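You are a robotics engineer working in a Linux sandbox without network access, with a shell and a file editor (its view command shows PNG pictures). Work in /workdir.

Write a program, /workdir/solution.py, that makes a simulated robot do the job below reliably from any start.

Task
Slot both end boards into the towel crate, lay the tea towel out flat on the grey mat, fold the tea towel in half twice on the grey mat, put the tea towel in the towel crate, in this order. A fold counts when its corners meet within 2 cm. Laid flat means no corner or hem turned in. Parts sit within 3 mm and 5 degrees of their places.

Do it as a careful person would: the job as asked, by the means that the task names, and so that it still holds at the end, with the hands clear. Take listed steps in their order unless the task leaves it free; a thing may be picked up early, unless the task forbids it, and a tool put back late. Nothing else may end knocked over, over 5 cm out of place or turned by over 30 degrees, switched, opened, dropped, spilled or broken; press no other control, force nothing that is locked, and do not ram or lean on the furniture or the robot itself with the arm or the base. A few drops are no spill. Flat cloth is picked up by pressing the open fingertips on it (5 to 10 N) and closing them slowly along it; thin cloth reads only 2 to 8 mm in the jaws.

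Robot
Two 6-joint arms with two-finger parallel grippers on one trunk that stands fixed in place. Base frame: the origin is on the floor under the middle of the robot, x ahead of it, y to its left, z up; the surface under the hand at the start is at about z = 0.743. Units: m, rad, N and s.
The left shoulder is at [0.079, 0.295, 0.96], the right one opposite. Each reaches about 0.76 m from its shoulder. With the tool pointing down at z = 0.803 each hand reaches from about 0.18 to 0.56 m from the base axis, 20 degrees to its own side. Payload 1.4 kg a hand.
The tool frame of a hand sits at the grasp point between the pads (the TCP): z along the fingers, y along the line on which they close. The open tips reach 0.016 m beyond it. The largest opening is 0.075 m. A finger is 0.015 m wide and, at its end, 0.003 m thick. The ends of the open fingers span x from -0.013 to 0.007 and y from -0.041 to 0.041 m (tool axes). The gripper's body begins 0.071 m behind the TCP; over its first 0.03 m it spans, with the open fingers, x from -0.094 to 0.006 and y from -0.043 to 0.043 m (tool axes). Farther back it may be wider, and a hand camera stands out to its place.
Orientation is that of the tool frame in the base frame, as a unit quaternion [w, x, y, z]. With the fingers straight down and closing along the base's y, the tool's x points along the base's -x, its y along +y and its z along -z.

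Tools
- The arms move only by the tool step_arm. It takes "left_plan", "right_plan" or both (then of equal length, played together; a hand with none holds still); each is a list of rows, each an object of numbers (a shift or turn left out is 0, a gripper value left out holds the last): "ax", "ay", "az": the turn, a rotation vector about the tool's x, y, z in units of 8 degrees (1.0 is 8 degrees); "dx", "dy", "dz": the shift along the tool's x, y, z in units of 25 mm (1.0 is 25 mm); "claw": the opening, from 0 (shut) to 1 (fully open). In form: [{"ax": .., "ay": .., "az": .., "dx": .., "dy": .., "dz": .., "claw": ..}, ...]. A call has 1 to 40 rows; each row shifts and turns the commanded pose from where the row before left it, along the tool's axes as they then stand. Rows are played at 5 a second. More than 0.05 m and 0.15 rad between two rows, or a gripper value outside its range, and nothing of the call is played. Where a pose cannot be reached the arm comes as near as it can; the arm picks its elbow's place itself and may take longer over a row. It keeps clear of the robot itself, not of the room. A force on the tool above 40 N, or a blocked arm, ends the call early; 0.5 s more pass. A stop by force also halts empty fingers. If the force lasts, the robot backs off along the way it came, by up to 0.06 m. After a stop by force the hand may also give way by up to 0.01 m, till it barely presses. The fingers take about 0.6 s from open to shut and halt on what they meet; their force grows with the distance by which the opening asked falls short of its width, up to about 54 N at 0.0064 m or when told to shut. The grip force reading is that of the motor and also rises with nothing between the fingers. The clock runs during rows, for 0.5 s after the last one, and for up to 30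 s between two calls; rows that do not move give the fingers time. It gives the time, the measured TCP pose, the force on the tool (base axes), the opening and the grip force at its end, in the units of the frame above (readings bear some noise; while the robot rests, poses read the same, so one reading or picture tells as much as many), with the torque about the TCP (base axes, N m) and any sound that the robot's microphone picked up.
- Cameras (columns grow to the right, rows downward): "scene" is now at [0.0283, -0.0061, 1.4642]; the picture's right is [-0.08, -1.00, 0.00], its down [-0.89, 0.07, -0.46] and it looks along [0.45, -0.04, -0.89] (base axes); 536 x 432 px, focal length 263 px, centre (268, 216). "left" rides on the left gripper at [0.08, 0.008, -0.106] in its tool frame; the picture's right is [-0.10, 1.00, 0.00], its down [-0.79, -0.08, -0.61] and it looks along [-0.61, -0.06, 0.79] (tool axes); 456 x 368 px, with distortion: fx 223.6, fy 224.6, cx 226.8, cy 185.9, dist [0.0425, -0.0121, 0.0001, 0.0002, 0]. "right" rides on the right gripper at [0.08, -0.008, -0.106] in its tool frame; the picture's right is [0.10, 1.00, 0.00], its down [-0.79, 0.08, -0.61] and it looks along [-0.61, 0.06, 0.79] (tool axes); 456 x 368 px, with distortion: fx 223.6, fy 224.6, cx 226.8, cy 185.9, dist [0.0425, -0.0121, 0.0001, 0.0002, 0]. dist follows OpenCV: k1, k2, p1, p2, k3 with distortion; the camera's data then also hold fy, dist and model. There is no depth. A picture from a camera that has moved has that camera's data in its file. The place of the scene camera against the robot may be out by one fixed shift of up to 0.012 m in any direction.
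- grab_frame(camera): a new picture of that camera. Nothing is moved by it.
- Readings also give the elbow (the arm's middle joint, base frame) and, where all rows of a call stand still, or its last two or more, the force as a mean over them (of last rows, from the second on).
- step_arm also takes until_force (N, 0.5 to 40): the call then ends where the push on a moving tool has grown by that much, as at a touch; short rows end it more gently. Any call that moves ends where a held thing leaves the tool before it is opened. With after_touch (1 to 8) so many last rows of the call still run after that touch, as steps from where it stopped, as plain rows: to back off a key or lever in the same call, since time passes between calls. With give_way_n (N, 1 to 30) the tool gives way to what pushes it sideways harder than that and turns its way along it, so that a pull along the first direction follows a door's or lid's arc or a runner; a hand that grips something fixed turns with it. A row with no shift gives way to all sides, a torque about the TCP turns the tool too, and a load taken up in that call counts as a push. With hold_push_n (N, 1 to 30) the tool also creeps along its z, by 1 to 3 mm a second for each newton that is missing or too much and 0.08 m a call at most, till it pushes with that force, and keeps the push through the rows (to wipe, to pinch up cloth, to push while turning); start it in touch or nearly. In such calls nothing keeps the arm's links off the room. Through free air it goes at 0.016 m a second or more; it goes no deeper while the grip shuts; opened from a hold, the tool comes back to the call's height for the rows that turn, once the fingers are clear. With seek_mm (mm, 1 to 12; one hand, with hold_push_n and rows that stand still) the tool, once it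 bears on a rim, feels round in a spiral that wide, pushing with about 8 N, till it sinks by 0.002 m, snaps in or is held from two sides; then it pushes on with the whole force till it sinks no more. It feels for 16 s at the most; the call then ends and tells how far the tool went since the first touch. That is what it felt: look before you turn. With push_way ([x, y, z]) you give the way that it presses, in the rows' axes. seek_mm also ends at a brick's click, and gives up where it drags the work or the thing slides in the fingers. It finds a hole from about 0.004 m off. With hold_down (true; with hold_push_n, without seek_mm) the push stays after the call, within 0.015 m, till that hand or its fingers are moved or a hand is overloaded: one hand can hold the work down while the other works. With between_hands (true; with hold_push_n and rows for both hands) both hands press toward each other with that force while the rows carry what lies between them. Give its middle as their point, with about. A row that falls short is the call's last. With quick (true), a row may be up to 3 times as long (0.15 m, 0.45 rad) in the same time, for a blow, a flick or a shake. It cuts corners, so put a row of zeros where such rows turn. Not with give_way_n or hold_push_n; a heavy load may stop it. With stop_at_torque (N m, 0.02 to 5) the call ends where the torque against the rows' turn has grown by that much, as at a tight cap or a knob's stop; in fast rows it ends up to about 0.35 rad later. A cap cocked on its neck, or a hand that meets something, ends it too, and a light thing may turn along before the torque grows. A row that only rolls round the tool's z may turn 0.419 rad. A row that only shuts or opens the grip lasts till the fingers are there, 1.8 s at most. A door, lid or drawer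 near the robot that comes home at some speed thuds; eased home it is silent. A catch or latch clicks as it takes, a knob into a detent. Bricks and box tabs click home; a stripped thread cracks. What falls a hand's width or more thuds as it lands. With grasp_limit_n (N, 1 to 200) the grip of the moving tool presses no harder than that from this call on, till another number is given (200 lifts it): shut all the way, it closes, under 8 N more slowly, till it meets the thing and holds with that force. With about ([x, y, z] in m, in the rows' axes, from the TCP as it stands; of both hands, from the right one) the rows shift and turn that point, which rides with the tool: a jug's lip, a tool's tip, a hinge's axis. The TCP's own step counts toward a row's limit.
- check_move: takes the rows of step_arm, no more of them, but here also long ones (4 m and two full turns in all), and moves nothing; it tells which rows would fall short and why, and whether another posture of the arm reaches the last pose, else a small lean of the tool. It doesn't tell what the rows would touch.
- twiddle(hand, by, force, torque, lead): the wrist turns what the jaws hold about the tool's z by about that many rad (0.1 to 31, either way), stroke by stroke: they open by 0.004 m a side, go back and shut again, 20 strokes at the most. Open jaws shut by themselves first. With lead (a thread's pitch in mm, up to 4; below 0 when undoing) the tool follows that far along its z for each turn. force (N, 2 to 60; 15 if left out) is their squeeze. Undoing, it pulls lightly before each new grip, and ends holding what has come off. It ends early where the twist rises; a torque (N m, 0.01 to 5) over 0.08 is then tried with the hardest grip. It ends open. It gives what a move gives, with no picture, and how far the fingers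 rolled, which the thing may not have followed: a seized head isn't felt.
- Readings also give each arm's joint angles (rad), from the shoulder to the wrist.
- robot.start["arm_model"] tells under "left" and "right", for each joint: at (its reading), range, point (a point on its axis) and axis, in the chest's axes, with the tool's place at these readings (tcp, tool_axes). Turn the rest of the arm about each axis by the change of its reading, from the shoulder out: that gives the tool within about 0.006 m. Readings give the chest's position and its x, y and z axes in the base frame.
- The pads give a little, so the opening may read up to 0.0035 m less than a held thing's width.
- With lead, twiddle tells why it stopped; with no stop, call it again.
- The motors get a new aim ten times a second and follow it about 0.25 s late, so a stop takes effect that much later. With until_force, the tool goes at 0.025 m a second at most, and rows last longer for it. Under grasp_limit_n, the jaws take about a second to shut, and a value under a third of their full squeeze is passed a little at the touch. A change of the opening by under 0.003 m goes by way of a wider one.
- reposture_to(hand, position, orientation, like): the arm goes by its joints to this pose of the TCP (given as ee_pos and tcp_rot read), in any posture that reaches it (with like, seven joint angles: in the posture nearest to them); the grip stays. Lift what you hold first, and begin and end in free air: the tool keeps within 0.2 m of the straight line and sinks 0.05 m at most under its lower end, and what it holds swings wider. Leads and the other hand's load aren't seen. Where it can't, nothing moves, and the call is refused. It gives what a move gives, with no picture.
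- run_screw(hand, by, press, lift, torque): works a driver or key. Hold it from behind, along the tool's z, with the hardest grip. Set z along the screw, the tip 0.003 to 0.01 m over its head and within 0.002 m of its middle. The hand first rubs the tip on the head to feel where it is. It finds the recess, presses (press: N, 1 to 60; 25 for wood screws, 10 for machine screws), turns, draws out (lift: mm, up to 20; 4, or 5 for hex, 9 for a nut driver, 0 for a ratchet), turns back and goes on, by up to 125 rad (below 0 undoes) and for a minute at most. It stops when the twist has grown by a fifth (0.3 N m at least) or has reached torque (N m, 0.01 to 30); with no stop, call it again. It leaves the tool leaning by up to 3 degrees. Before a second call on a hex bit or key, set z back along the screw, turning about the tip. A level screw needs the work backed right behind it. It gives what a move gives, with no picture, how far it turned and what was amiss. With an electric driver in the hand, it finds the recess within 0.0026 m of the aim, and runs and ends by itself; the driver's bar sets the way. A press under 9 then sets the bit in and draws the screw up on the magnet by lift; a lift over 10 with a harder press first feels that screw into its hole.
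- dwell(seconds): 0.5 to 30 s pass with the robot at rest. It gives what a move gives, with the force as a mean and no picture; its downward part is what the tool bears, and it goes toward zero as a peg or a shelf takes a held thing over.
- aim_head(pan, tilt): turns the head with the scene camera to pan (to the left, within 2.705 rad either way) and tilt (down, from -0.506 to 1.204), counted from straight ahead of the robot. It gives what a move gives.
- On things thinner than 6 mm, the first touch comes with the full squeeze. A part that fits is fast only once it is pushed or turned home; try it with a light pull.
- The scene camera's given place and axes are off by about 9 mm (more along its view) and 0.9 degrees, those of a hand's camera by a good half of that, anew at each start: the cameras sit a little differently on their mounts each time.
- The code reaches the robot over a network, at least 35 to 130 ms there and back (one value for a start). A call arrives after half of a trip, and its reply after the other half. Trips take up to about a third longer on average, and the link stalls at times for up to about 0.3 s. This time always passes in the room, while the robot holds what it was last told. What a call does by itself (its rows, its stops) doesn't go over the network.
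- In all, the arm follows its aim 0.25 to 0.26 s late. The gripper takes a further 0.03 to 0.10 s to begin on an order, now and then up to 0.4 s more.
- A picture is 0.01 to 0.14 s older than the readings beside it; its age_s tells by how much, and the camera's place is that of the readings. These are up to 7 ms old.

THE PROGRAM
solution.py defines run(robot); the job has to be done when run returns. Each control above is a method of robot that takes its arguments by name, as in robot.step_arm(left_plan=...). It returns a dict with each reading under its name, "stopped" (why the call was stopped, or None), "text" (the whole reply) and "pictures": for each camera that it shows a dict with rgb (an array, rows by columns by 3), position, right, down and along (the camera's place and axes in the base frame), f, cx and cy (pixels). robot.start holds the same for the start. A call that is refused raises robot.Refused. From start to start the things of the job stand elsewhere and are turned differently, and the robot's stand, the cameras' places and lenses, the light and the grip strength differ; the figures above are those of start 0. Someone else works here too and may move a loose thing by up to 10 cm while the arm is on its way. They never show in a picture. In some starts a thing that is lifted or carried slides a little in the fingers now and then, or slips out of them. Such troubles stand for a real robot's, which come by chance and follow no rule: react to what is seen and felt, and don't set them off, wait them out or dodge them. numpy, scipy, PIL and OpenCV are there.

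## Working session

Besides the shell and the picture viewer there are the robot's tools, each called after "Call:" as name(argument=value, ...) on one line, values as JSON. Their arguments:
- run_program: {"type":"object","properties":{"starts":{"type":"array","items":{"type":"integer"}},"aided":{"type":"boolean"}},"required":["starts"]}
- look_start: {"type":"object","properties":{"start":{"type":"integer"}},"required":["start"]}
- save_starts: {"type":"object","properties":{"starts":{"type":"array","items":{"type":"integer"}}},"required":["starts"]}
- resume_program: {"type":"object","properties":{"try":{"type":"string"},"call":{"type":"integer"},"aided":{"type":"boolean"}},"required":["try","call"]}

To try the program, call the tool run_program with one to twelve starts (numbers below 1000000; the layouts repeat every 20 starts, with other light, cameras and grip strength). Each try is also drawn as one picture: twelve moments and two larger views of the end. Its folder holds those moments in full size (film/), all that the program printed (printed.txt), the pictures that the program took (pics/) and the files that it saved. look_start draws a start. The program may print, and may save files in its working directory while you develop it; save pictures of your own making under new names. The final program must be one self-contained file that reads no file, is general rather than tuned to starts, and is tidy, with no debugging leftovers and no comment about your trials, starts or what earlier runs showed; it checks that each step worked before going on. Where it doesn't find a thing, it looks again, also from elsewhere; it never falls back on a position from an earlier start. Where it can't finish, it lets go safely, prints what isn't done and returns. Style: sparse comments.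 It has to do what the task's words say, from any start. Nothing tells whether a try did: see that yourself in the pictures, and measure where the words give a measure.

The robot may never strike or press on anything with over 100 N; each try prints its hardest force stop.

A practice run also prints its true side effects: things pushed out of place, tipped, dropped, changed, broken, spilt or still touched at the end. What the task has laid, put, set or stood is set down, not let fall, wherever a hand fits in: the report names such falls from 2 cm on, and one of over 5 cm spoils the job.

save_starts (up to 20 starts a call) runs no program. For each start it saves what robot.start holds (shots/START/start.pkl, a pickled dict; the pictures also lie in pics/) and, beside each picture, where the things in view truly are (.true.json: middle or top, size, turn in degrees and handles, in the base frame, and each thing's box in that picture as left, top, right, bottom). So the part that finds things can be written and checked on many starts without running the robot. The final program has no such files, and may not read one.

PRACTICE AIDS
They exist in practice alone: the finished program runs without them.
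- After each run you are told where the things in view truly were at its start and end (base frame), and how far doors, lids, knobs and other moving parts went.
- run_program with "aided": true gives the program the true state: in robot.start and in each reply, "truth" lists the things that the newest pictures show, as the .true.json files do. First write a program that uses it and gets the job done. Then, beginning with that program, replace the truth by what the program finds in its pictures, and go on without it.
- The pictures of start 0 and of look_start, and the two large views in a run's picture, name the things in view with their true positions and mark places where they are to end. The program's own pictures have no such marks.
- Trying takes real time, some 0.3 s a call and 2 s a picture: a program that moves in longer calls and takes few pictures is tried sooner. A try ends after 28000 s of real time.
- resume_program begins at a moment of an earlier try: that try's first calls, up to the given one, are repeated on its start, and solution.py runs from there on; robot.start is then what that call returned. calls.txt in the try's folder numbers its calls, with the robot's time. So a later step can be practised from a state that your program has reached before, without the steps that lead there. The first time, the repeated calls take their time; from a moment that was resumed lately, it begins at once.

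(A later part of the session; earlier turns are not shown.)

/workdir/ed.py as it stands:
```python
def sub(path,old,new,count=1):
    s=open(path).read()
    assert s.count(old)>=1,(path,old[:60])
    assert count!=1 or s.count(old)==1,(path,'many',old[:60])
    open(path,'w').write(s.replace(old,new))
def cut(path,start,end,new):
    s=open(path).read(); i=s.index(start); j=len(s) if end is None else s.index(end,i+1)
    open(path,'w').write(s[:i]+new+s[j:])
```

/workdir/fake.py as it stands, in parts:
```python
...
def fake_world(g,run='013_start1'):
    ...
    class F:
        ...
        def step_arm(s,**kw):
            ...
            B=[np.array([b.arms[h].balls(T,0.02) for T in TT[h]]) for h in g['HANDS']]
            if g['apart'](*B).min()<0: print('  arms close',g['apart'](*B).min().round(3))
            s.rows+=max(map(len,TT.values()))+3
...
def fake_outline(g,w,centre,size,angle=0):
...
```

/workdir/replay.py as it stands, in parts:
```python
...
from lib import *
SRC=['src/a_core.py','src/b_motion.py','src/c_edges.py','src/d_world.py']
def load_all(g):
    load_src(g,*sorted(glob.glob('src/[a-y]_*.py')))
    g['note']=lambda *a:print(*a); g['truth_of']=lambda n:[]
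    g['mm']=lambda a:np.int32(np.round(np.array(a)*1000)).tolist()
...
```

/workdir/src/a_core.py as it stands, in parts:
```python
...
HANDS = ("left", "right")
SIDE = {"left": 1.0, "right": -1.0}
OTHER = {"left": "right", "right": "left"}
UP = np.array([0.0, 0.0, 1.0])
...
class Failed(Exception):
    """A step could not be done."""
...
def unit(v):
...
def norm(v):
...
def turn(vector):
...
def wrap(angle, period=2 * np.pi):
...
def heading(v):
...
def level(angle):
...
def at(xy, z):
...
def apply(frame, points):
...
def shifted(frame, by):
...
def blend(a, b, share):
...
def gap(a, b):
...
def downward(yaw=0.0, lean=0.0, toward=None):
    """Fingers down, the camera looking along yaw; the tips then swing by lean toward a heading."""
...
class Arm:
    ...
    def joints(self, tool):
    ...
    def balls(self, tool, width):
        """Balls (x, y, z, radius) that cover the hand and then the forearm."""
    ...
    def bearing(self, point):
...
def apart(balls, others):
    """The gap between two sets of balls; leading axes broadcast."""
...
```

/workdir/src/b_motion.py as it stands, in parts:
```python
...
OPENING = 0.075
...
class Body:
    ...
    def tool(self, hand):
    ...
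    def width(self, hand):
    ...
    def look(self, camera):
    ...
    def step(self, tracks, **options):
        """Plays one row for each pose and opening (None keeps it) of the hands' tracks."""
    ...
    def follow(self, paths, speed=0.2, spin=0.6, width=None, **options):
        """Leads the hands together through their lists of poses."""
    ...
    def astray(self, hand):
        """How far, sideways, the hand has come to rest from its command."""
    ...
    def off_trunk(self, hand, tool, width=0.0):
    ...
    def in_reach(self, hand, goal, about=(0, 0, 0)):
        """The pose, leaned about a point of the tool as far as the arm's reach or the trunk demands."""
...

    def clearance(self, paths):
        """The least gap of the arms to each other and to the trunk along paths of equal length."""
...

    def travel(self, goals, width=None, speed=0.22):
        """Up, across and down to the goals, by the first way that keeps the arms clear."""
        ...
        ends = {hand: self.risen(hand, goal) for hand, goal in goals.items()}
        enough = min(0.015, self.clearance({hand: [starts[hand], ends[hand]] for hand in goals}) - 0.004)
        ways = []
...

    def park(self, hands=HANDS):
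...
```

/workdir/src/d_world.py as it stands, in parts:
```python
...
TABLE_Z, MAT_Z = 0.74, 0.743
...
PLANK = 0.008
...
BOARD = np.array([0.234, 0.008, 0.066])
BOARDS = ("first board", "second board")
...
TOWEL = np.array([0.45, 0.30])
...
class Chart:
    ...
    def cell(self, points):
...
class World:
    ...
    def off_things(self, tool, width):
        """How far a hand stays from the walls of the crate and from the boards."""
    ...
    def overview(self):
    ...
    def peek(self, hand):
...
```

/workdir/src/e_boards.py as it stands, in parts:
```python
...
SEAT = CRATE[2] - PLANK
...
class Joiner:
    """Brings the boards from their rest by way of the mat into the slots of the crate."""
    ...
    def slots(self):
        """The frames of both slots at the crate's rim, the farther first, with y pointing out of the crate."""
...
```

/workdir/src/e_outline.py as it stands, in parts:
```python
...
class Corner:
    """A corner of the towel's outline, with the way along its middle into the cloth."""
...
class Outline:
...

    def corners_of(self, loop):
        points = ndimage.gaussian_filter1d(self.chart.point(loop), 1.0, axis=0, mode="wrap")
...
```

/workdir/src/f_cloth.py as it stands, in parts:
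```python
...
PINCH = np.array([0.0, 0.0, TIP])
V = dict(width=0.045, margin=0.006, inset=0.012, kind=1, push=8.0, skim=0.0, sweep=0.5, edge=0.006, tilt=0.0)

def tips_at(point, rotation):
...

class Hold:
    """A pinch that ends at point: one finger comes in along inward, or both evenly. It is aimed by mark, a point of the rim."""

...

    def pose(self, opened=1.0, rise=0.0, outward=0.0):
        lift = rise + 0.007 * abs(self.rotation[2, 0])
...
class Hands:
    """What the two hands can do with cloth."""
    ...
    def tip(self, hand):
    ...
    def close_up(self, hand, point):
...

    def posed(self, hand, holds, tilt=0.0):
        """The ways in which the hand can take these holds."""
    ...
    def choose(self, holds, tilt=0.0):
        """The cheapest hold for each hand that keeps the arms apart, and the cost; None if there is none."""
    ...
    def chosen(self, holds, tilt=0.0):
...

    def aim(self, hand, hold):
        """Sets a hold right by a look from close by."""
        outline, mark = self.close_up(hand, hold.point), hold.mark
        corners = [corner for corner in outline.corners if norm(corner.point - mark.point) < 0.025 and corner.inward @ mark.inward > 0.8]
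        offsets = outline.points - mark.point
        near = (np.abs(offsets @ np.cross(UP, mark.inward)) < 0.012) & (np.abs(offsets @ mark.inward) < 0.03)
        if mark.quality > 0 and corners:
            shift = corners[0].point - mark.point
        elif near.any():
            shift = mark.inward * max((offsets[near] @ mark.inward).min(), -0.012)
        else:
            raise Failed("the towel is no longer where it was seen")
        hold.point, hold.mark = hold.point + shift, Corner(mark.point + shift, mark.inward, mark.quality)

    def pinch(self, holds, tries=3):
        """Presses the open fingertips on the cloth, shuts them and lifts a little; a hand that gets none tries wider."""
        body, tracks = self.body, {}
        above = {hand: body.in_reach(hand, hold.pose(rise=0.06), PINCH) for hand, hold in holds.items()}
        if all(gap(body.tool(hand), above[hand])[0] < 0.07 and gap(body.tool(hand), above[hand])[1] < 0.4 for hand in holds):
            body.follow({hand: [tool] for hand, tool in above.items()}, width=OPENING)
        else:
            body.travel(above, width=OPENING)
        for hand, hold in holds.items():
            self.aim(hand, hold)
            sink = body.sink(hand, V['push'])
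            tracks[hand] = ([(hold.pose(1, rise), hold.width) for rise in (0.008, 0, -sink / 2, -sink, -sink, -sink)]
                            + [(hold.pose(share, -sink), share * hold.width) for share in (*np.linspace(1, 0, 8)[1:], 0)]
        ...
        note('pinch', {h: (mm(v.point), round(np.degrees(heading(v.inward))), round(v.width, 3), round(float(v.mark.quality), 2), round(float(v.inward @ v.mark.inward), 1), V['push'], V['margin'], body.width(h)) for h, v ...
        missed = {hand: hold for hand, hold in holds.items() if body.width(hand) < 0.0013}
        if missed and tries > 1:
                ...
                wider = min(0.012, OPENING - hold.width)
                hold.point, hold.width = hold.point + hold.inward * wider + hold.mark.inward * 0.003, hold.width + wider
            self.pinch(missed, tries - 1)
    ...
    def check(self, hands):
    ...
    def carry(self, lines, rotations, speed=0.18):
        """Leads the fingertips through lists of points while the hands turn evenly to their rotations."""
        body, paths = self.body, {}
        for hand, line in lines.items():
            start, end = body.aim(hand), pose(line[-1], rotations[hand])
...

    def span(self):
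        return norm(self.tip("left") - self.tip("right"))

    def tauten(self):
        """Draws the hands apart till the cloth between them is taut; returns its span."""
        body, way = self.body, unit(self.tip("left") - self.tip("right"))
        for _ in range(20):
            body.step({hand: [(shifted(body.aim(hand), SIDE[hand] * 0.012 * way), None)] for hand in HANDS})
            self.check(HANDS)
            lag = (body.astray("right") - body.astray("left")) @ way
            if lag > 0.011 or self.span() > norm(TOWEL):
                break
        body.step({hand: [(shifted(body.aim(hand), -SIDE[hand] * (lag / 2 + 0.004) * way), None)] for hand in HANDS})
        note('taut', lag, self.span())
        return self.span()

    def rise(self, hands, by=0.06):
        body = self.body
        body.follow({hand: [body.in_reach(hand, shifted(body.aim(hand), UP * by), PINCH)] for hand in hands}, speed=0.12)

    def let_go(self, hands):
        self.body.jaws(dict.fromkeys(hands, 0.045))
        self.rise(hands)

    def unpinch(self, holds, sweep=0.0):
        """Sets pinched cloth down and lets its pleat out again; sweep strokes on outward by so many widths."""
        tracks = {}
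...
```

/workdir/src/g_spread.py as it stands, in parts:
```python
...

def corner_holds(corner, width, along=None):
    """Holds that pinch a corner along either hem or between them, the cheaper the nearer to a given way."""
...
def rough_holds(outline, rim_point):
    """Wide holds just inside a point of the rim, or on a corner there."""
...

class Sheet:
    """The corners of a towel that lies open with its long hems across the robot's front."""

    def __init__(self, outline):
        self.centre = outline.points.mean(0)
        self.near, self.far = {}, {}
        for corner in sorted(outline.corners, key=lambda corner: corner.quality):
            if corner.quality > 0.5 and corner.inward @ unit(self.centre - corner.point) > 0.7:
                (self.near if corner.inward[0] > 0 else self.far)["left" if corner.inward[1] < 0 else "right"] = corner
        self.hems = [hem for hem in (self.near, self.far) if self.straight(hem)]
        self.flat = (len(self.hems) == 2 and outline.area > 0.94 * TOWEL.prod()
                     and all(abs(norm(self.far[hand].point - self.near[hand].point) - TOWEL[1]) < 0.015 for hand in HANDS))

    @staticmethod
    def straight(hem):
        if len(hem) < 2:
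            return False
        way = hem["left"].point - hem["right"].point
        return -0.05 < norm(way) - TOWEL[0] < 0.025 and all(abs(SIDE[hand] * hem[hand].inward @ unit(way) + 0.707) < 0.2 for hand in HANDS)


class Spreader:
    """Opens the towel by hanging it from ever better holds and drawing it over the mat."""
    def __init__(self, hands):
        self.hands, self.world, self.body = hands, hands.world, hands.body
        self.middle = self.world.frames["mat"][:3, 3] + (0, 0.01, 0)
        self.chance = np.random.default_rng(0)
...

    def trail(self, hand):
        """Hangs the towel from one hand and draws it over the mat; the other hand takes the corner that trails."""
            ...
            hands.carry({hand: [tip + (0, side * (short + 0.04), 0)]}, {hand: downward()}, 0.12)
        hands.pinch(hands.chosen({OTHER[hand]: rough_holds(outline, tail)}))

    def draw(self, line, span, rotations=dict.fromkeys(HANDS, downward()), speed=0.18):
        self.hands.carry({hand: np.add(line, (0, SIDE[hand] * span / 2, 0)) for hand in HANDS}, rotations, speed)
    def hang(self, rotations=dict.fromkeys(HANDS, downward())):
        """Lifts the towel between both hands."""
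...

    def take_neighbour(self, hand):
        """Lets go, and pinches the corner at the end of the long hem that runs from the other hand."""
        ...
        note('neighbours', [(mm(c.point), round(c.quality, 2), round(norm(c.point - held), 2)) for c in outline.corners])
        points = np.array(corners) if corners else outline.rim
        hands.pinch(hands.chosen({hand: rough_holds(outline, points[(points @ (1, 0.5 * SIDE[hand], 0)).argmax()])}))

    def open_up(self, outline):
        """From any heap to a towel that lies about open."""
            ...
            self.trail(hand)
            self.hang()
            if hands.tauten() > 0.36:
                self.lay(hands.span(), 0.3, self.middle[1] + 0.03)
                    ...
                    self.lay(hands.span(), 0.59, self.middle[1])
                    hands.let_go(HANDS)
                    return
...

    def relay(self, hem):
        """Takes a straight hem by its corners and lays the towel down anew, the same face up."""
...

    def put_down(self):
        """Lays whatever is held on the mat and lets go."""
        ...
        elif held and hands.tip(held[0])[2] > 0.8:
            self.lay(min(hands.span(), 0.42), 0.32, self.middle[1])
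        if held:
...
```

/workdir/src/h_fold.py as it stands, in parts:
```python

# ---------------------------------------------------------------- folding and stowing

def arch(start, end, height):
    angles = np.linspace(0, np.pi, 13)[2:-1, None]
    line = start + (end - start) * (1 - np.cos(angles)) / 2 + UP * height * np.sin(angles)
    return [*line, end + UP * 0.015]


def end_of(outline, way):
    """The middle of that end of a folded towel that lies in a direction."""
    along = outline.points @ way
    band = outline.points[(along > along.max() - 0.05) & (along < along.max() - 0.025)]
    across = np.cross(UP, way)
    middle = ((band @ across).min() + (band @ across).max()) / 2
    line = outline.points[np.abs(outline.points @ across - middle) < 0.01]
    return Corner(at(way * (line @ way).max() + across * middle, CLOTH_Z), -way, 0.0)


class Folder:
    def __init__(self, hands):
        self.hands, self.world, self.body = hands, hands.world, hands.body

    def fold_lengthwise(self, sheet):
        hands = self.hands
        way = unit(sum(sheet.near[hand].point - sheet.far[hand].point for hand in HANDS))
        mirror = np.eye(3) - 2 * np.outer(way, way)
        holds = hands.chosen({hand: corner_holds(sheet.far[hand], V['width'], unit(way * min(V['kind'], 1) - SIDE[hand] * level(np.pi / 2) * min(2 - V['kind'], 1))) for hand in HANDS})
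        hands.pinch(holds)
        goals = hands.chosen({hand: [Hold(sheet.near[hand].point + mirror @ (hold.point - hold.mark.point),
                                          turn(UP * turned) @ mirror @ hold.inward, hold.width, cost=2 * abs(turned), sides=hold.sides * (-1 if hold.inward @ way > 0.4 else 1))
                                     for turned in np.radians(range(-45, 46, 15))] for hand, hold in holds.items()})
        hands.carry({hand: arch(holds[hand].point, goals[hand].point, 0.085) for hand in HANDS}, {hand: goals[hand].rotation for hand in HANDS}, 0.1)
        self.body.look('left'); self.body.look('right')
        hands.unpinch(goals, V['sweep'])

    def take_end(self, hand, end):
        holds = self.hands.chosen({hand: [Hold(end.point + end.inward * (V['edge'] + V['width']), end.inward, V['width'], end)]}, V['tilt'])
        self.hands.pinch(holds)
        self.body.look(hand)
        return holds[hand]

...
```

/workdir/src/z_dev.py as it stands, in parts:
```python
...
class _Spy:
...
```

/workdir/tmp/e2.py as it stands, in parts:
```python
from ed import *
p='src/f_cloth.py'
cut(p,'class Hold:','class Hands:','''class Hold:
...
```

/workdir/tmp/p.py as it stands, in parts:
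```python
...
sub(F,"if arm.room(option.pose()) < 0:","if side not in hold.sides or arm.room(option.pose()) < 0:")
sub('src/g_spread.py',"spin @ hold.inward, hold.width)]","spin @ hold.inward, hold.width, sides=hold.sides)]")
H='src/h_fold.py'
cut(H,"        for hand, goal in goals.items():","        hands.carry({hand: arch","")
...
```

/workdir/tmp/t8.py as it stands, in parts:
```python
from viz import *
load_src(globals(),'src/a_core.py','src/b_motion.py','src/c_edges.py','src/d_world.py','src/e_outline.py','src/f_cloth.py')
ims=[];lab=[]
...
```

```bash
cd /workdir && cat > tmp/e3.py <<'E'
from ed import *
p='src/e_outline.py'
sub(p,'''    def corners_of(self, loop):''','''    def edge(self, point, inward, reach=0.04):
        """The rim near a point, as met by one who comes along inward."""
        offsets = self.points - point
        near = (np.abs(offsets @ np.cross(UP, inward)) < 0.012) & (np.abs(offsets @ inward) < reach)
        if not near.any():
            raise Failed("the towel is no longer where it was seen")
        return Corner(point + inward * (offsets[near] @ inward).min(), inward, 0.0)

    def corners_of(self, loop):''')
open(p,'a').write('''

class Sheet:
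    """An outline taken as a rectangle: its corners in turn, the first two on a long side."""

    def __init__(self, outline):
        self.outline, self.centre, self.corners = outline, outline.points.mean(0), []
        box = cv2.boxPoints(cv2.minAreaRect(np.float32(outline.points[:, :2])))
        box = np.roll(box, int(norm(box[1] - box[0]) < norm(box[2] - box[1])), 0)
        for before, point, after in zip(np.roll(box, 1, 0), box, np.roll(box, -1, 0)):
            inward = at(unit(unit(before - point) + unit(after - point)), 0)
            outmost = Corner(outline.points[(outline.points @ inward).argmin()], inward, 0.0)
            found = [corner for corner in outline.corners if corner.inward @ inward > 0.8 and norm(corner.point - outmost.point) < 0.04]
            self.corners.append(max([outmost, *found], key=lambda corner: corner.quality))
        self.sides = list(zip(self.corners, self.corners[1:] + self.corners[:1]))
        self.lengths = np.array([norm(a.point - b.point) for a, b in self.sides]).reshape(2, 2)
        self.share = outline.area / TOWEL.prod()
        self.square = min(corner.quality for corner in self.corners)
''')
p='src/f_cloth.py'
cut(p,"V = dict(","\n","V = dict(width=0.04, margin=0.012, inset=0.012, kind=0, push=11.0, sweep=0.03, edge=0.006, tilt=0.0, crease=0.045, shake=0, order=0, press=6)")
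cut(p,'    def aim(','    def pinch(','''    def aim(self, hand, hold):
        """Sets a hold right by a look from close by."""
        outline, mark = self.close_up(hand, hold.point), hold.mark
        corners = [corner for corner in outline.corners if norm(corner.point - mark.point) < 0.025 and corner.inward @ mark.inward > 0.8]
        if mark.quality > 0 and corners:
            shift = corners[0].point - mark.point
        elif outline.clear[tuple(np.int32(outline.chart.cell(mark.point)))]:
            shift = mark.inward * max((outline.edge(mark.point, mark.inward, 0.03).point - mark.point) @ mark.inward, -0.012)
        else:
            shift = np.zeros(3)
        hold.point, hold.mark = hold.point + shift, Corner(mark.point + shift, mark.inward, mark.quality)

    def approach(self, holds):
        """Brings the fingertips just over their holds; returns by how much each hand's command must be set off."""
        body = self.body
        above = {hand: body.in_reach(hand, hold.pose(rise=0.06), PINCH) for hand, hold in holds.items()}
        if all(gap(body.tool(hand), above[hand])[0] < 0.07 and gap(body.tool(hand), above[hand])[1] < 0.4 for hand in holds):
            body.follow({hand: [tool] for hand, tool in above.items()}, width=OPENING)
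        else:
            body.travel(above, width=OPENING)
        for hand, hold in holds.items():
            self.aim(hand, hold)
        body.follow({hand: [hold.pose(rise=0.02)] for hand, hold in holds.items()}, 0.07, width={hand: hold.width for hand, hold in holds.items()})
        return {hand: -0.7 * body.astray(hand) for hand in holds}

''')
cut(p,'        body, tracks = self.body, {}\n        above',"        missed =",'''        body, tracks = self.body, {}
        for hand, offset in self.approach(holds).items():
            hold, sink = holds[hand], body.sink(hand, V['push'])
            steps = [(1, rise) for rise in (0.008, 0, -sink / 2, -sink, -sink, -sink)]
            steps += [(share, -sink) for share in (*np.linspace(1, 0, 8)[1:], 0)] + [(0, rise) for rise in (-sink / 2, 0.005, 0.02)]
            tracks[hand] = [(shifted(hold.pose(share, rise), offset), share * hold.width) for share, rise in steps]
        body.step(tracks)
        note('pinch', {h: (mm(v.point[:2]), round(np.degrees(heading(v.inward))), round(v.width, 3), round(float(v.mark.quality), 2), nearest_corner(self.world, v.mark.point), body.width(h)) for h, v in holds.items()})
''')
sub(p,'''hold.point, hold.width = hold.point + hold.inward * wider + hold.mark.inward * 0.003, hold.width + wider''',
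'''hold.point = hold.point + hold.inward * wider * (not hold.even) + hold.mark.inward * 0.003
                hold.width += wider''')
cut(p,'    def span(','    def tauten(','''    def span(self):
        return norm(self.tip("left") - self.tip("right"))

    def swing(self, ends, rotations, speed=0.18):
        """Carries cloth to these points, rising before it travels, without stretching it between the hands."""
        starts = {hand: self.tip(hand) for hand in ends}
        first, last = (sum(points.values()) / len(points) for points in (starts, ends))
        lines = {}
        for hand in ends:
            a, b = starts[hand] - first, ends[hand] - last
            lines[hand] = [first + (last - first) * share ** np.array([1.5, 1.5, 1])
                           + np.interp(share, (0, 1), (norm(a), norm(b))) * level(heading(a) + share * wrap(heading(b) - heading(a)))
                           for share in np.linspace(0, 1, 8)[1:]]
        self.carry(lines, rotations, speed)

    def lay(self, goals, way, depth, skim=0.13):
        """Lays cloth that hangs by depth, drawing it along way to the goals. Its hem skims the ground first, so that it trails."""
        touch = depth - 0.035
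        stops = [(touch + 0.01 + skim, depth + 0.025), (touch + 0.01, touch), (0.02, 0.025), (0.0, 0.018)]
        line = [UP * rise - way * back for a, b in zip(stops, stops[1:]) for back, rise in np.linspace(a, b, 4)]
        rotations = {hand: goal.rotation for hand, goal in goals.items()}
        self.swing({hand: goal.point + line[0] + UP * 0.02 for hand, goal in goals.items()}, rotations)
        dev_look(self.world, 'hanging')
        self.carry({hand: goal.point + line for hand, goal in goals.items()}, rotations, 0.12)

''')
cut(p,'    def unpinch(',None,'''    def unpinch(self, holds):
        """Sets pinched corners down and draws their pleats out again."""
        tracks = {}
        for hand, hold in holds.items():
            low = -self.body.sink(hand, V['press'])
            steps = [(0, 0.01, -0.006), (0, 0.003, -0.014), (0, low / 2, -0.016), (0, low, -0.016), (0, low, -0.016)]
            steps += [(share, low, -0.016) for share in np.linspace(0, 1, 6)[1:]]
            steps += [(1, low, outward) for outward in (-0.008, 0, 0.008, 0.016, 0.016)] + [(1, 0.005, 0.016), (1, 0.02, 0.016)]
            tracks[hand] = [(hold.pose(*step), step[0] * hold.width) for step in steps]
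        self.body.step(tracks)
        self.rise(holds, 0.045)

    def leave_crease(self, holds, way, sweep):
        """Sets a pinched crease down and tips it over along way."""
        steps = [(0.008, 0, None), (0.004, 0, None), (0.004, 0, 0.012), (0.004, 0, 0.024), (0.006, 0, 0.024)]
        steps += [(0.009, sweep * share, None) for share in (0.33, 0.67, 1, 1)] + [(0.03, sweep, None)]
        self.body.step({hand: [(shifted(hold.pose(0, rise), way * on), width) for rise, on, width in steps] for hand, hold in holds.items()})
        self.rise(holds, 0.045)

    def stroke(self, holds, shifts):
        """Presses the fingertips on the cloth and draws it along the ground."""
        tracks = {}
        for hand, offset in self.approach(holds).items():
            low = -self.body.sink(hand, V['press'])
            steps = [(0.008, 0), (0, 0), (low, 0), (low, 0), *((low, share) for share in (0, 0.25, 0.5, 0.75, 1, 1)), (0.005, 1), (0.02, 1)]
            tracks[hand] = [(shifted(holds[hand].pose(1, rise), offset + share * shifts[hand]), None) for rise, share in steps]
        self.body.step(tracks)
        self.rise(holds, 0.045)
''')
sub(p,'''    def pose(self, opened=1.0, rise=0.0, outward=0.0):''','''    def moved(self, motion):
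        hold = Hold(self.point, motion[:3, :3] @ self.inward, self.width, sides=self.sides, even=self.even)
        hold.point, hold.rotation = apply(motion, self.point), motion[:3, :3] @ self.rotation
        return hold

    def pose(self, opened=1.0, rise=0.0, outward=0.0):''')
sub(p,'''class Hold:''','''def conveying(holds, middle, across):
    """The holds, moved together so that the line between their marks gets that middle and that heading toward the left hand."""
    left, right = (at(holds[hand].mark.point, 0) for hand in HANDS)
    motion = pose(at(middle, 0), turn(UP * wrap(across - heading(left - right)))) @ pose(-(left + right) / 2)
    return {hand: hold.moved(motion) for hand, hold in holds.items()}


class Hold:''')
p='src/g_spread.py'
cut(p,'class Sheet:','class Spreader:','')
sub(p,'''        hands.pinch(hands.chosen({OTHER[hand]: rough_holds(outline, tail)}))
''','''        self.take_outmost(OTHER[hand], outline, outline.rim, -side * np.pi / 2)
''')
sub(p,'''    def trail(self, hand):''','''    def take_outmost(self, hand, outline, points, angle):
        """Pinches the towel at that of these points which lies farthest toward a heading, or near it."""
        for turned in (0, 0.5, -0.5, 1, -1):
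            holds, _ = self.hands.choose({hand: rough_holds(outline, points[(points @ level(angle + turned)).argmax()])})
            if holds:
                return self.hands.pinch(holds)
            points = outline.rim
        raise Failed("the towel is out of reach")

    def trail(self, hand):''')
cut(p,'    def draw(','    def take_neighbour(','''    def hang(self):
        """Lifts the towel between both hands and draws it taut; returns its span."""
        hands, body = self.hands, self.body
        half = max(hands.span() / 2 - 0.003, 0.08)
        hands.swing({hand: np.array([0.46, self.middle[1] + SIDE[hand] * half, 1.1]) for hand in HANDS}, dict.fromkeys(HANDS, downward()))
        span = hands.tauten()
        if V['shake'] and span > 0.28:
            dev_look(self.world, 'unshaken')
            steps = ([(0, 0.07, 0), (0, 0.07, 0), (0, 0.005, 0), (0, 0.005, 0)] * 3 if V['shake'] == 1
                     else [(0, 0.04, 0), *[(0.06, 0.04, 0.03), (0, 0.04, 0), (-0.06, 0.04, -0.03)] * 3, (0, 0.04, 0), (0, 0.04, 0)]) + [(0, 0, 0)] * 2
            body.step({hand: [(shifted(body.aim(hand), (x, -SIDE[hand] * y, z)), None) for x, y, z in steps] for hand in HANDS}, quick=True)
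            span = hands.tauten()
            dev_look(self.world, 'shaken')
        return span

    def drape(self, x, y):
        """Lays the towel that hangs from both hands over the mat, so that they end at x."""
        half = min(self.hands.span(), 0.46) / 2
        goals = {hand: Hold((x, y + SIDE[hand] * half), level(0), 0) for hand in HANDS}
        for goal in goals.values():
            goal.rotation = downward()
        toward = x < self.middle[0]
        self.hands.lay(goals, level(np.pi * toward), TOWEL[1] - 0.02, 0.08 if toward else x - 0.51)

''')
sub(p,'''        points = np.array(corners) if corners else outline.rim
        hands.pinch(hands.chosen({hand: rough_holds(outline, points[(points @ (1, 0.5 * SIDE[hand], 0)).argmax()])}))''',
'''        self.take_outmost(hand, outline, np.array(corners) if corners else outline.rim, 0.46 * SIDE[hand])''')
cut(p,'''            self.hang()
            if hands.tauten() > 0.36''','                    hands.let_go(HANDS)','''            if self.hang() > 0.36:
                self.drape(0.3, self.middle[1] + 0.03)
                self.take_neighbour(hand)
                if 0.3 < self.hang() < TOWEL[0]:
                    self.drape(0.59, self.middle[1])
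''')
cut(p,'    def relay(','    def put_down(','''    def hem_holds(self, sheet, hem):
        """The best holds of both hands on the ends of a hem, and their cost."""
        options = []
        for left, right in (hem, hem[::-1]):
            along = unit(right.point - left.point)
            ends = {"left": (left, unit(along + V['kind'] * 9 * left.inward)), "right": (right, unit(-along + V['kind'] * 9 * right.inward))}
            if along[1] < 0.3:
                options.append(self.hands.choose({hand: corner_holds(corner, V['width'], way) if corner.quality > 0.2
                                                  else rough_holds(sheet.outline, corner.point) for hand, (corner, way) in ends.items()}))
        return min(options, key=lambda option: option[1])

    def relay(self, sheet):
        """Takes a long hem by its corners and lays the towel down anew, the same face up."""
        hands, options = self.hands, []
        for hem in sheet.sides[::2]:
            holds, cost = self.hem_holds(sheet, hem)
            if holds:
                left, right = (holds[hand].mark.point for hand in HANDS)
                toward = np.cross(left - right, UP) @ (sheet.centre - left) > 0
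                options.append((0.3 * cost - min(corner.quality for corner in hem) - 0.4 * toward + 0.3 * self.chance.random(), toward, holds))
        if not options:
            return self.open_up(sheet.outline)
        _, toward, holds = min(options, key=lambda option: option[0])
        note('relay', toward)
        hands.pinch(holds)
        way = level(SKEW + np.pi * toward)
        goals = conveying(holds, self.middle + (-0.035, 0, 0) + way * TOWEL[1] / 2, np.pi / 2 + SKEW)
        if min(hold.mark.quality for hold in holds.values()) > 0.5:
            slack = TOWEL[0] - norm(holds["left"].mark.point - holds["right"].mark.point)
            for hand, goal in goals.items():
                goal.point += SIDE[hand] * np.clip(slack, 0, 0.04) / 2 * level(np.pi / 2 + SKEW)
        goals = hands.choose({hand: [goal] for hand, goal in goals.items()})[0] or goals
        hands.lay(goals, way, TOWEL[1] - 0.01, 0.14 if toward else 0.05)
        hands.unpinch(goals)

    def smooth(self, sheet):
        """Strokes the corners of an open towel out to where they belong."""
        hands = self.hands
        points = np.array([corner.point for corner in sheet.corners])
        along, across = unit(points[1] + points[2] - points[0] - points[3]), unit(points[2] + points[3] - points[0] - points[1])
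        along = unit(along - 0.3 * across * (along @ across))
        across = unit(across - along * (along @ across))
        places = points.mean(0) + np.array([(-1, -1), (1, -1), (1, 1), (-1, 1)]) * (TOWEL / 2 + 0.004) @ [along, across]
        for hem in ((0, 1), (2, 3)):
            ends = dict(zip(HANDS, sorted(hem, key=lambda number: -points[number, 1])))
            shifts = {hand: places[number] - points[number] for hand, number in ends.items()}
            corners = {hand: sheet.corners[number] for hand, number in ends.items()}
            holds, _ = hands.choose({hand: [Hold(corner.point + 0.022 * corner.inward, level(heading(corner.inward) + turned), 0.004, corner, even=True)
                                            for turned in np.arange(4) * np.pi / 4] for hand, corner in corners.items()})
            note('smooth', {h: mm(s[:2]) for h, s in shifts.items()}, bool(holds))
            if holds and max(map(norm, shifts.values())) > 0.01:
                hands.stroke(holds, shifts)

''')
sub(p,'self.lay(min(hands.span(), 0.42), 0.32, self.middle[1])','self.drape(0.32, self.middle[1])')
sub(p,'def corner_holds(','''SKEW = -0.12


def corner_holds(''')
sub(p,'+ (0, 0.01, 0)','+ (0, 0.005, 0)')
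open('src/h_fold.py','w').write('''

# ---------------------------------------------------------------- folding and stowing

def middle_of(sheet, side):
    a, b = (corner.point for corner in side)
    inward = np.cross(UP, unit(b - a))
    return sheet.outline.edge((a + b) / 2, inward * np.sign(inward @ (sheet.centre - a)))


class Folder:
    """Folds by lifting the towel along the line of the crease, so that its halves hang together, and laying it down."""

    def __init__(self, hands):
        self.hands, self.world, self.body = hands, hands.world, hands.body

    def crease_holds(self, sheet, sides, inset):
        marks = [middle_of(sheet, side) for side in sides]
        ends = [[Hold(mark.point + inset * mark.inward, level(heading(mark.inward) + np.pi / 2 + turned), V['crease'], mark, 2 * turned ** 2, even=True)
                 for turned in (-0.3, 0, 0.3)] for mark in marks]
        holds, cost = min((self.hands.choose(dict(zip(HANDS, order))) for order in (ends, ends[::-1])), key=lambda option: option[1])
        note('crease cost', cost)
        if holds is None:
            raise Failed("the towel is out of reach")
        return holds

    def fold(self, sheet, sides, length, inset, centre, skew):
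        hands = self.hands
        holds = self.crease_holds(sheet, sides, inset)
        hands.pinch(holds)
        depth, way = length / 2 - V['crease'] / 2, level(np.pi + skew)
        goals = conveying(holds, self.world.frames["mat"][:3, 3] + centre + way * (depth - length / 4), np.pi / 2 + skew)
        hands.swing({hand: hold.point + UP * (depth + 0.04) for hand, hold in holds.items()}, {hand: hold.rotation for hand, hold in holds.items()}, 0.12)
        dev_look(self.world, 'lifted')
        hands.lay(goals, way, depth)
        hands.leave_crease(goals, way, V['sweep'])

    def stow(self, sheet, side):
        hands, mark = self.hands, middle_of(sheet, side)
        holds = hands.chosen({"right": [Hold(mark.point + mark.inward * (V['edge'] + V['crease']), mark.inward, V['crease'], mark)]}, V['tilt'])
        hands.pinch(holds)
        self.body.look('right')
        hold, crate = holds["right"], self.world.frames["crate"]
        length = np.ptp(sheet.outline.points @ mark.inward)
        depth = length - norm(hold.point - hold.mark.point)
        way = -crate[:3, 0]
        end = at(crate[:3, 3] + way * 0.095, TABLE_Z + PLANK)
        goal = hold.moved(pose(end, turn(UP * wrap(heading(-way) - heading(hold.inward), np.pi))) @ pose(-hold.point))
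        goal.rotation = downward(heading(-goal.rotation[:, 0]))
        hands.swing({"right": hold.point + UP * (depth + 0.11) + mark.inward * depth / 2}, {"right": hold.rotation}, 0.12)
        dev_look(self.world, 'lifted')
        hands.swing({"right": at(crate[:3, 3], MAT_Z + depth + 0.11)}, {"right": goal.rotation}, 0.15)
        hands.lay({"right": goal}, way, depth, min(0.245 - depth, 0.13))
        hands.leave_crease({"right": goal}, way, 0.01)
''')
open('src/z_dev.py','a').write('''def nearest_corner(w,p):
    d=np.linalg.norm((towel_truth(w)[0]-p)[:,:2],axis=1); return 'c%d:%d'%(d.argmin(),1000*d.min())
def dev_look(w,t,cam='scene'):
    w.overview() if cam=='scene' else w.peek(cam) if cam else None
    c,o=towel_truth(w); note(t,mm(c),o)
''')
sub('replay.py',"g['truth_of']=lambda n:[]","g['truth_of']=g['nearest_corner']=g['dev_look']=lambda *n:[]")
E
./py tmp/e3.py; cat > tmp/t4.py <<'E'
from fake import *
load_all(globals()); note=lambda *a:print('   ',*a) if a[0] in('crease cost','smooth','relay') else None
for run in sys.argv[1:]:
  L,b,w,goto,R=fake_world(globals(),run); t=time.time(); m=w.frames['mat'][:3,3]; print('=====',run,m)
  J=Joiner(w)
  for p,s in zip(BOARDS,J.slots()): w.frames[p]=shifted(s,UP*(BOARD[2]/2-SEAT))
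  H=Hands(w); S=Spreader(H); F=Folder(H); H.aim=lambda *a:None; H.tauten=lambda:.38
  fo=lambda c,*a:fake_outline(globals(),w,m[:2]+c,*a)
  def tr(name,f):
    print(name); b.park()
    try: f()
    except Failed as e: print('   FAILED',e)
  o=H.outline(); Q=[fo((0,.22),(.1,.3),.5),fo((-.02,.02),(.22,.3))]; H.outline=lambda:Q.pop(0); V['shake']=2
  tr('open',lambda:S.open_up(o))
  for V['kind'] in (0,1):
    sh=Sheet(fo((.02,.01),(.3,.45))); tr('relay',lambda:S.relay(sh))
    sh=Sheet(fo((-.035,.005),(.3,.45),SKEW))
    for c in sh.corners: c.quality*=c.point[0]>.4
    tr('away',lambda:S.relay(sh))
  tr('smooth',lambda:S.smooth(Sheet(fo((-.035,.005),(.29,.42),SKEW))))
  sh=Sheet(fo((-.035,.005),(.3,.45),SKEW))
  tr('A1',lambda:F.fold(sh,sh.sides[1::2],.3,.014,(-.04,.015,0),-.4))
  s2=Sheet(fo((-.04,.015),(.15,.45),-.4)); tr('A2',lambda:F.fold(s2,s2.sides[::2],.45,.02,(-.04,.06,0),0))
  s3=Sheet(fo((-.04,.06),(.225,.15),0)); tr('stowA',lambda:F.stow(s3,min(s3.sides,key=lambda s:s[0].point[0]+s[1].point[0])))
  tr('B1',lambda:F.fold(sh,sh.sides[::2],.45,.014,(-.04,.03,0),-.35))
  s2=Sheet(fo((-.04,.03),(.225,.3),-.35)); tr('B2',lambda:F.fold(s2,s2.sides[::2],.3,.02,(-.06,.03,0),0))
  s3=Sheet(fo((-.06,.03),(.15,.225),0)); tr('stowB',lambda:F.stow(s3,min(s3.sides,key=lambda s:s[0].point[0]+s[1].point[0])))
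  print(R.rows/5,time.time()-t)
E
./py tmp/t4.py 016_start12
```

```text
===== 016_start12 [ 0.4635 -0.071   0.74  ]
open
  tight hang open_up left [0.477 0.076 1.094] [-0.004  0.132  0.392]
  tight hang open_up left [0.477 0.076 1.094] [-0.004  0.132  0.392]
  tight hang open_up left [0.478 0.084 1.096] [-0.004  0.134  0.391]
  tight hang open_up left [0.478 0.084 1.096] [-0.004  0.134  0.391]
relay
    relay True
away
    relay False
relay
    relay True
away
    relay False
smooth
    smooth {'left': [-8, 21], 'right': [-12, -18]} True
    smooth {'left': [12, 18], 'right': [8, -21]} True
A1
    crease cost 0.09346122671672003
A2
    crease cost 0.7994169634827432
  arms close -0.002
   FAILED the right hand cannot reach [ 0.61 -0.07  0.99]
stowA
  arms close -0.002
   FAILED the right hand cannot reach [ 0.35 -0.47  0.77]
B1
    crease cost 0.5367149660099286
  arms close -0.01
  arms close -0.014
   FAILED the right hand cannot reach [ 0.58 -0.24  0.99]
B2
  arms close -0.001
    crease cost 0.5000752610300268
stowB
   FAILED the right hand cannot reach [ 0.34 -0.47  0.77]
353.6 17.832118034362793
```

```bash
cd /workdir && cat > tmp/e4.py <<'E'
from ed import *
p='src/f_cloth.py'
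cut(p,'    def lay(','        rotations =','''    def lay(self, goals, line):
''')
sub(p,'def conveying(','''def laying(way, depth, skim=0.13):
    """The offsets by which cloth that hangs that deep is laid along way. Its hem skims the ground first, so that it trails."""
    touch = depth - 0.035
    stops = [(touch + 0.01 + skim, depth + 0.025), (touch + 0.01, touch), (0.02, 0.025), (0.0, 0.018)]
    return [UP * rise - way * back for a, b in zip(stops, stops[1:]) for back, rise in np.linspace(a, b, 4)]


def conveying(''')
sub(p,'''    def lay(self, goals, line):
''','''    def strain(self, goals, line):
        """How hard it is for the arms to lay cloth along a line."""
        body = self.body
        try:
            paths = {hand: [body.in_reach(hand, tips_at(goal.point + offset, goal.rotation), PINCH) for offset in (line[0], line[4], 0)]
                     for hand, goal in goals.items()}
        except Failed:
            return np.inf
        room = min(body.clearance(paths), *(self.world.off_things(path[-1], 0.025) + 0.01 for path in paths.values()))
        leans = np.max([[gap(tool, goals[hand].pose())[1] for tool in path] for hand, path in paths.items()], axis=0)
        return leans ** 2 @ (0.4, 0.4, 1.0) + 40 * max(0.03 - room, 0) + 5 * (room < 0.012)

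    def lay(self, goals, line):
''')
p='src/g_spread.py'
sub(p,'lay(goals, level(np.pi * toward), TOWEL[1] - 0.02, 0.08 if toward else x - 0.51)','lay(goals, laying(level(np.pi * toward), TOWEL[1] - 0.02, 0.08 if toward else x - 0.51))')
sub(p,'lay(goals, way, TOWEL[1] - 0.01, 0.14 if toward else 0.05)','lay(goals, laying(way, TOWEL[1] - 0.01, 0.14 if toward else 0.05))')
p='src/h_fold.py'
cut(p,'    def fold(','        hands.swing(','''    def fold(self, sheet, sides, length, inset, slant):
        """Folds along the line between the middles of two sides; the crease is to end within slant of the robot's y."""
        hands, plans = self.hands, []
        holds = self.crease_holds(sheet, sides, inset)
        hands.pinch(holds)
        depth, now = length / 2 - V['crease'] / 2, heading(holds["left"].point - holds["right"].point)
        for across, side, shift in itertools.product(np.pi / 2 + slant, (-1, 1), ((-0.04, 0.015, 0), (-0.04, 0.05, 0))[:1 + (length > 0.4 or inset > 0.015)]):
            way = level(across + side * np.pi / 2)
            goals = conveying(holds, self.world.frames["mat"][:3, 3] + shift + way * (depth - length / 4), across)
            if abs(wrap(across - now)) < 1.7:
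                plans.append((hands.strain(goals, laying(way, depth)) + 0.1 * abs(wrap(across - now)), goals, way, shift))
        cost, goals, way, shift = min(plans, key=lambda plan: plan[0])
        note('lay cost', cost, round(np.degrees(heading(way))), shift)
''')
sub(p,'''        hands.lay(goals, way, depth)
        hands.leave_crease(goals, way, V['sweep'])
''','''        hands.lay(goals, laying(way, depth))
        hands.leave_crease(goals, way, V['sweep'])
        return way, shift
''')
sub(p,'way, depth, min(0.245 - depth, 0.13))','laying(way, depth, min(0.245 - depth, 0.13)))')
cut(p,'        holds = hands.chosen({"right"','        hands.pinch(','''        holds = hands.chosen({"right": [Hold(mark.point + mark.inward * (V['edge'] + V['crease']), mark.inward, V['crease'], mark)]}, V['tilt'])
''')
cut(p,'        goal = hold.moved(','        hands.swing(','''        goal = Hold(end, -way, hold.width)
        goal.point, goal.rotation = end, downward(heading(way) + np.pi / 2)
''')
E
./py tmp/e4.py; python3 - <<'E'
s=open('/workdir/tmp/t4.py').read()
i=s.index("  tr('A1'"); j=s.index("  print(R.rows")
s=s[:i]+'''  for name,sides,l1,l2,size,sl in (('A',sh.sides[1::2],.3,.45,(.15,.45),np.array([-.45,-.35])),('B',sh.sides[::2],.45,.3,(.225,.3),np.array([-1,-.8,-.6,.6,.8,1]))):
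    way,c=tr(name+'1',lambda:F.fold(sh,sides,l1,.014,sl))
    s2=Sheet(fo(c[:2],size,heading(way))); way,c=tr(name+'2',lambda:F.fold(s2,s2.sides[::2],l2,.02,np.linspace(-1.4,1.4,9))) or (way,c)
    s3=Sheet(fo(c[:2],(l2/2,l1/2),heading(way))); tr('stow',lambda:F.stow(s3,max(s3.sides,key=lambda s:(s[0].point+s[1].point)@way)))
'''+s[j:]
s=s.replace("try: f()","try: return f()")
open('/workdir/tmp/t4.py','w').write(s)
E
./py tmp/t4.py 016_start12 016_start1 | grep -v "hang\|smooth\|relay\|away"
```

```text
===== 016_start12 [ 0.4635 -0.071   0.74  ]
open
A1
    crease cost 0.09346122671672003
A2
    crease cost 1.1094000168786222
  arms close -0.01
  arms close -0.018
  arms close -0.018
stow
   FAILED the right hand cannot reach [ 0.44 -0.11  1.03]
B1
    crease cost 0.5367149660099286
  arms close -0.01
  arms close -0.014
  arms close -0.001
B2
    crease cost 0.9971077370806646
  tight leave_crease fold right [ 0.274 -0.03   0.779] [ 0.447 -0.002  0.159]
  tight leave_crease fold right [ 0.274 -0.03   0.779] [ 0.447 -0.002  0.159]
stow
380.6 22.450319290161133
===== 016_start1 [ 0.4472 -0.0614  0.74  ]
open
A1
    crease cost 0.09885075981773717
A2
    crease cost 1.1605922116161607
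  arms close -0.012
  arms close -0.012
stow
   FAILED the right hand cannot reach [ 0.43 -0.1   1.03]
B1
    crease cost 0.7033117904021052
  arms close -0.007
  arms close -0.011
  tight leave_crease fold left [0.237 0.017 0.775] [ 0.879 -0.004  0.278]
  tight leave_crease fold left [0.229 0.011 0.775] [ 0.878 -0.013  0.273]
  tight follow rise left [0.23  0.011 0.806] [ 0.718 -0.007  0.271]
  tight follow rise left [0.23  0.011 0.817] [ 0.558 -0.     0.266]
  arms close -0.039
B2
  arms close -0.039
    crease cost 0.22902061238375088
stow
377.2 22.447017192840576
```

```bash
cd /workdir && cat > tmp/e5.py <<'E'
from ed import *
p='src/b_motion.py'
cut(p,'    def clearance(','        enough =','''    def between_arms(self, paths):
        """The least gap between the arms along paths of equal length."""
        return float(apart(*(np.array([self.arms[hand].balls(tool, self.width(hand)) for tool in paths.get(hand, [self.tool(hand)])])
                             for hand in HANDS)).min())

    def clearance(self, paths):
        trunk = min(self.off_trunk(hand, tool, self.width(hand)) for hand, path in paths.items() for tool in path)
        return min(trunk, self.between_arms(paths) - 0.008)

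    def aloft(self, tools):
        """Poses at the cruising height over these, moved aside where the arms would meet there."""
        for aside in (0.0, 0.03, 0.06, 0.09):
            risen = {hand: self.risen(hand, shifted(tool, (0, SIDE[hand] * aside, 0))) for hand, tool in tools.items()}
            if self.between_arms({hand: [tool] for hand, tool in risen.items()}) > 0.04:
                break
        return risen

    def travel(self, goals, width=None, speed=0.22):
        """Up, across and down to the goals, by the first way that keeps the arms clear."""
        starts, ends = self.aloft({hand: self.aim(hand) for hand in goals}), self.aloft(goals)
''')
p='src/f_cloth.py'
sub(p,'''    def posed(''','''    def eased(self, hand, tool):
        """A pose with the fingertips where they are, turned and leaned till the arm can take it."""
        point = apply(tool, PINCH)
        roll = wrap(heading(-tool[:3, 0]) - self.body.arms[hand].bearing(point))
        for limit in (2.1, 1.9, 1.7, 1.4):
            turned = tips_at(point, turn(UP * (np.clip(roll, -limit, limit) - roll)) @ tool[:3, :3])
            if abs(self.body.arms[hand].joints(turned)[5]) < 1.9:
                break
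        return self.body.in_reach(hand, turned, PINCH)

    def spaced(self, tools):
        """Reachable poses with the fingertips where they are, the hands leaning apart as far as they must."""
        options, points = [], {hand: apply(tool, PINCH) for hand, tool in tools.items()}
        for lean in np.arange(0, min(1.0, 0.01 + 6 * min(max(point[2] - MAT_Z, 0) for point in points.values())), 0.12):
            poses = {}
            for hand, point in points.items():
                swing = np.cross(unit(points.get(OTHER[hand], point) - point), UP)
                poses[hand] = self.eased(hand, tips_at(point, turn(lean * swing) @ tools[hand][:3, :3]))
            options.append((self.body.between_arms({hand: [tool] for hand, tool in poses.items()}), poses))
            if len(tools) < 2 or options[-1][0] > 0.022:
                break
        return max(options, key=lambda option: option[0])[1]

    def paths(self, stops):
        stops = [self.spaced(tools) for tools in stops]
        return {hand: [tools[hand] for tools in stops] for hand in stops[0]}

    def posed(''')
sub(p,'above = {hand: body.in_reach(hand, hold.pose(rise=0.06), PINCH) for hand, hold in holds.items()}','above = self.spaced({hand: hold.pose(rise=0.05) for hand, hold in holds.items()})')
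cut(p,'        body, paths = self.body, {}\n','    def span(','''        body, stops = self.body, list(zip(*lines.values()))
        turns = {hand: (body.aim(hand), pose((0, 0, 0), rotations[hand])) for hand in lines}
        body.follow(self.paths([{hand: tips_at(np.array(point), blend(*turns[hand], count / len(stops))[:3, :3]) for hand, point in zip(lines, points)}
                                for count, points in enumerate(stops, 1)]), speed=speed)
        self.check(lines)

''')
cut(p,'            paths = {hand: [body.in_reach','        except Failed','''            paths = self.paths([{hand: tips_at(goal.point + offset, goal.rotation) for hand, goal in goals.items()}
                                for offset in (line[0], line[4], at(-1.5 * line[-4], 0))])
''')
sub(p,'body.follow({hand: [body.in_reach(hand, shifted(body.aim(hand), UP * by), PINCH)] for hand in hands}, speed=0.12)','body.follow(self.paths([{hand: shifted(body.aim(hand), UP * by) for hand in hands}]), speed=0.12)')
sub(p,'''*(self.world.off_things(path[-1], 0.025) + 0.01 for''','''*(self.world.off_things(path[-1], 0.025) for''')
sub(p,'40 * max(0.03 - room, 0) + 5 * (room < 0.012)','40 * max(0.014 - room, 0) + 5 * (room < 0.004)')
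E
./py tmp/e5.py; sed -i "s/in('crease cost',/in('crease cost','lay cost',/" tmp/t4.py; sed -i "s/if g\['apart'\](\*B).min()<0: print('  arms close',/if g['apart'](*B).min()<.01: print('  arms close',*[sys._getframe(k).f_code.co_name for k in (4,5,6)],/" fake.py
./py tmp/t4.py 016_start12 016_start1 | grep -v "hang\|smooth\|relay\|away"
```

```text
===== 016_start12 [ 0.4635 -0.071   0.74  ]
open
A1
    crease cost 0.09346122671672003
    lay cost 0.051509675978349545 -20 (-0.04, 0.015, 0)
  tight leave_crease fold left [0.541 0.131 0.763] [-0.004  0.17   0.206]
  tight leave_crease fold left [0.542 0.132 0.762] [-0.004  0.171  0.206]
A2
    crease cost 1.1094000168786222
  arms close approach pinch fold 0.002
  arms close fold <lambda> tr 0.001
    lay cost 0.3920967287393936 -160 (-0.04, 0.015, 0)
  arms close carry swing fold 0.002
stow
  tight follow carry right [ 0.425 -0.171  1.049] [0.01  0.134 0.277]
  tight follow carry right [ 0.422 -0.179  1.048] [0.01  0.137 0.271]
B1
    crease cost 0.5367149660099286
  arms close travel approach pinch 0.006
  arms close approach pinch fold 0.006
  arms close fold <lambda> tr 0.009
    lay cost 0.36672176654580757 -146 (-0.04, 0.05, 0)
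  tight follow carry left [ 0.284 -0.038  0.869] [ 0.374 -0.006  0.259]
  tight follow carry left [ 0.284 -0.038  0.877] [ 0.349 -0.014  0.259]
  arms close carry swing fold 0.002
  tight follow carry left [ 0.292 -0.019  0.993] [ 0.561 -0.023  0.35 ]
  tight follow carry left [ 0.3   -0.004  0.993] [ 0.589 -0.014  0.344]
B2
    crease cost 0.31105801852345827
    lay cost 0.10872712070177058 0 (-0.04, 0.05, 0)
stow
  tight follow carry right [ 0.398 -0.218  0.971] [0.01  0.15  0.186]
  tight follow carry right [ 0.395 -0.226  0.971] [0.01  0.153 0.181]
  tight follow carry right [ 0.392 -0.263  0.972] [0.01  0.186 0.165]
  tight follow carry right [ 0.397 -0.271  0.972] [0.01  0.188 0.161]
406.0 27.237650871276855
===== 016_start1 [ 0.4472 -0.0614  0.74  ]
open
A1
    crease cost 0.09885075981773717
    lay cost 0.04771106209576219 -26 (-0.04, 0.015, 0)
  tight leave_crease fold left [0.563 0.098 0.771] [-0.005  0.159  0.351]
  tight leave_crease fold left [0.563 0.097 0.771] [-0.005  0.159  0.35 ]
A2
    crease cost 0.804351873622502
    lay cost 0.20963914036724154 -160 (-0.04, 0.015, 0)
stow
  tight follow carry right [ 0.426 -0.174  1.038] [0.01  0.137 0.279]
  tight follow carry right [ 0.422 -0.182  1.037] [0.01  0.14  0.273]
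B1
    crease cost 0.7033117904021052
  arms close travel approach pinch 0.0
  arms close approach pinch fold 0.0
    lay cost 6.978875044033434 34 (-0.04, 0.05, 0)
  tight follow carry left [ 0.273 -0.06   0.863] [ 0.532 -0.003  0.275]
  tight follow carry left [ 0.272 -0.06   0.872] [ 0.502 -0.013  0.273]
  arms close carry swing fold -0.003
  tight follow carry left [ 0.268 -0.046  1.012] [ 0.121 -0.027  0.347]
  tight follow carry left [ 0.261 -0.039  1.012] [ 0.141 -0.03   0.354]
  tight follow carry left [ 0.152 -0.031  0.998] [ 0.548 -0.03   0.356]
  tight follow carry left [ 0.17  -0.02   0.987] [ 0.57  -0.029  0.358]
  tight leave_crease fold right [ 0.539 -0.088  0.764] [-0.004  0.164  0.18 ]
  tight leave_crease fold right [ 0.539 -0.088  0.76 ] [-0.004  0.164  0.179]
B2
    crease cost 0.22902061238375088
    lay cost 0.0678002348138268 -20 (-0.04, 0.05, 0)
stow
395.2 27.831587314605713
```

```bash
cd /workdir && cat > tmp/t32.py <<'E'
from fake import *
load_all(globals()); note=lambda *a:None
L,b,w,goto,R=fake_world(globals(),'016_start12'); H=Hands(w); print(w.frames['mat'][:2,3])
for name,span,angs in (('B1',.275,(-12,-7,0,7,12)),):
  for c in itertools.product((.42,.445,.47,.495),(-.045,-.085)):
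    out=[]
    for ang in angs:
        way=level(np.radians(ang)); best=None,np.inf
        for s in(1,-1):
            holds={h:[Hold(at(c,0)-s*SIDE[h]*way*span/2,level(heading(way)+np.pi/2+t),.04,cost=2*t*t,even=True) for t in(-.3,0,.3)] for h in HANDS}
            best=min(best,H.choose(holds),key=lambda o:o[1])
        out.append(f'{ang}: {best[1]:.2f}'+('' if best[0] is None else ' L' if best[0]['left'].point[0]<best[0]['right'].point[0] else ' R'))
    print(name,c,out)
E
./py tmp/t32.py
```

```text
[ 0.4635 -0.071 ]
B1 (0.42, -0.045) ['-12: 0.24 L', '-7: 0.55 L', '0: 1.10 L', '7: 1.10 R', '12: 0.92 R']
B1 (0.42, -0.085) ['-12: 0.21 L', '-7: 0.67 L', '0: inf', '7: 1.57 R', '12: 1.36 R']
B1 (0.445, -0.045) ['-12: 0.32 L', '-7: 0.61 L', '0: 0.90 R', '7: 1.01 R', '12: 1.10 R']
B1 (0.445, -0.085) ['-12: 0.20 L', '-7: 0.53 L', '0: 0.98 R', '7: 1.39 R', '12: 1.37 R']
B1 (0.47, -0.045) ['-12: 0.37 L', '-7: 0.52 L', '0: 1.03 L', '7: 1.15 R', '12: 0.79 R']
B1 (0.47, -0.085) ['-12: 0.34 L', '-7: 0.49 L', '0: 0.97 L', '7: 1.43 L', '12: inf']
B1 (0.495, -0.045) ['-12: 0.46 L', '-7: 0.64 L', '0: 0.89 L', '7: 1.35 L', '12: 1.86 L']
B1 (0.495, -0.085) ['-12: 0.46 L', '-7: 0.63 L', '0: 1.01 L', '7: 1.56 L', '12: inf']
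```

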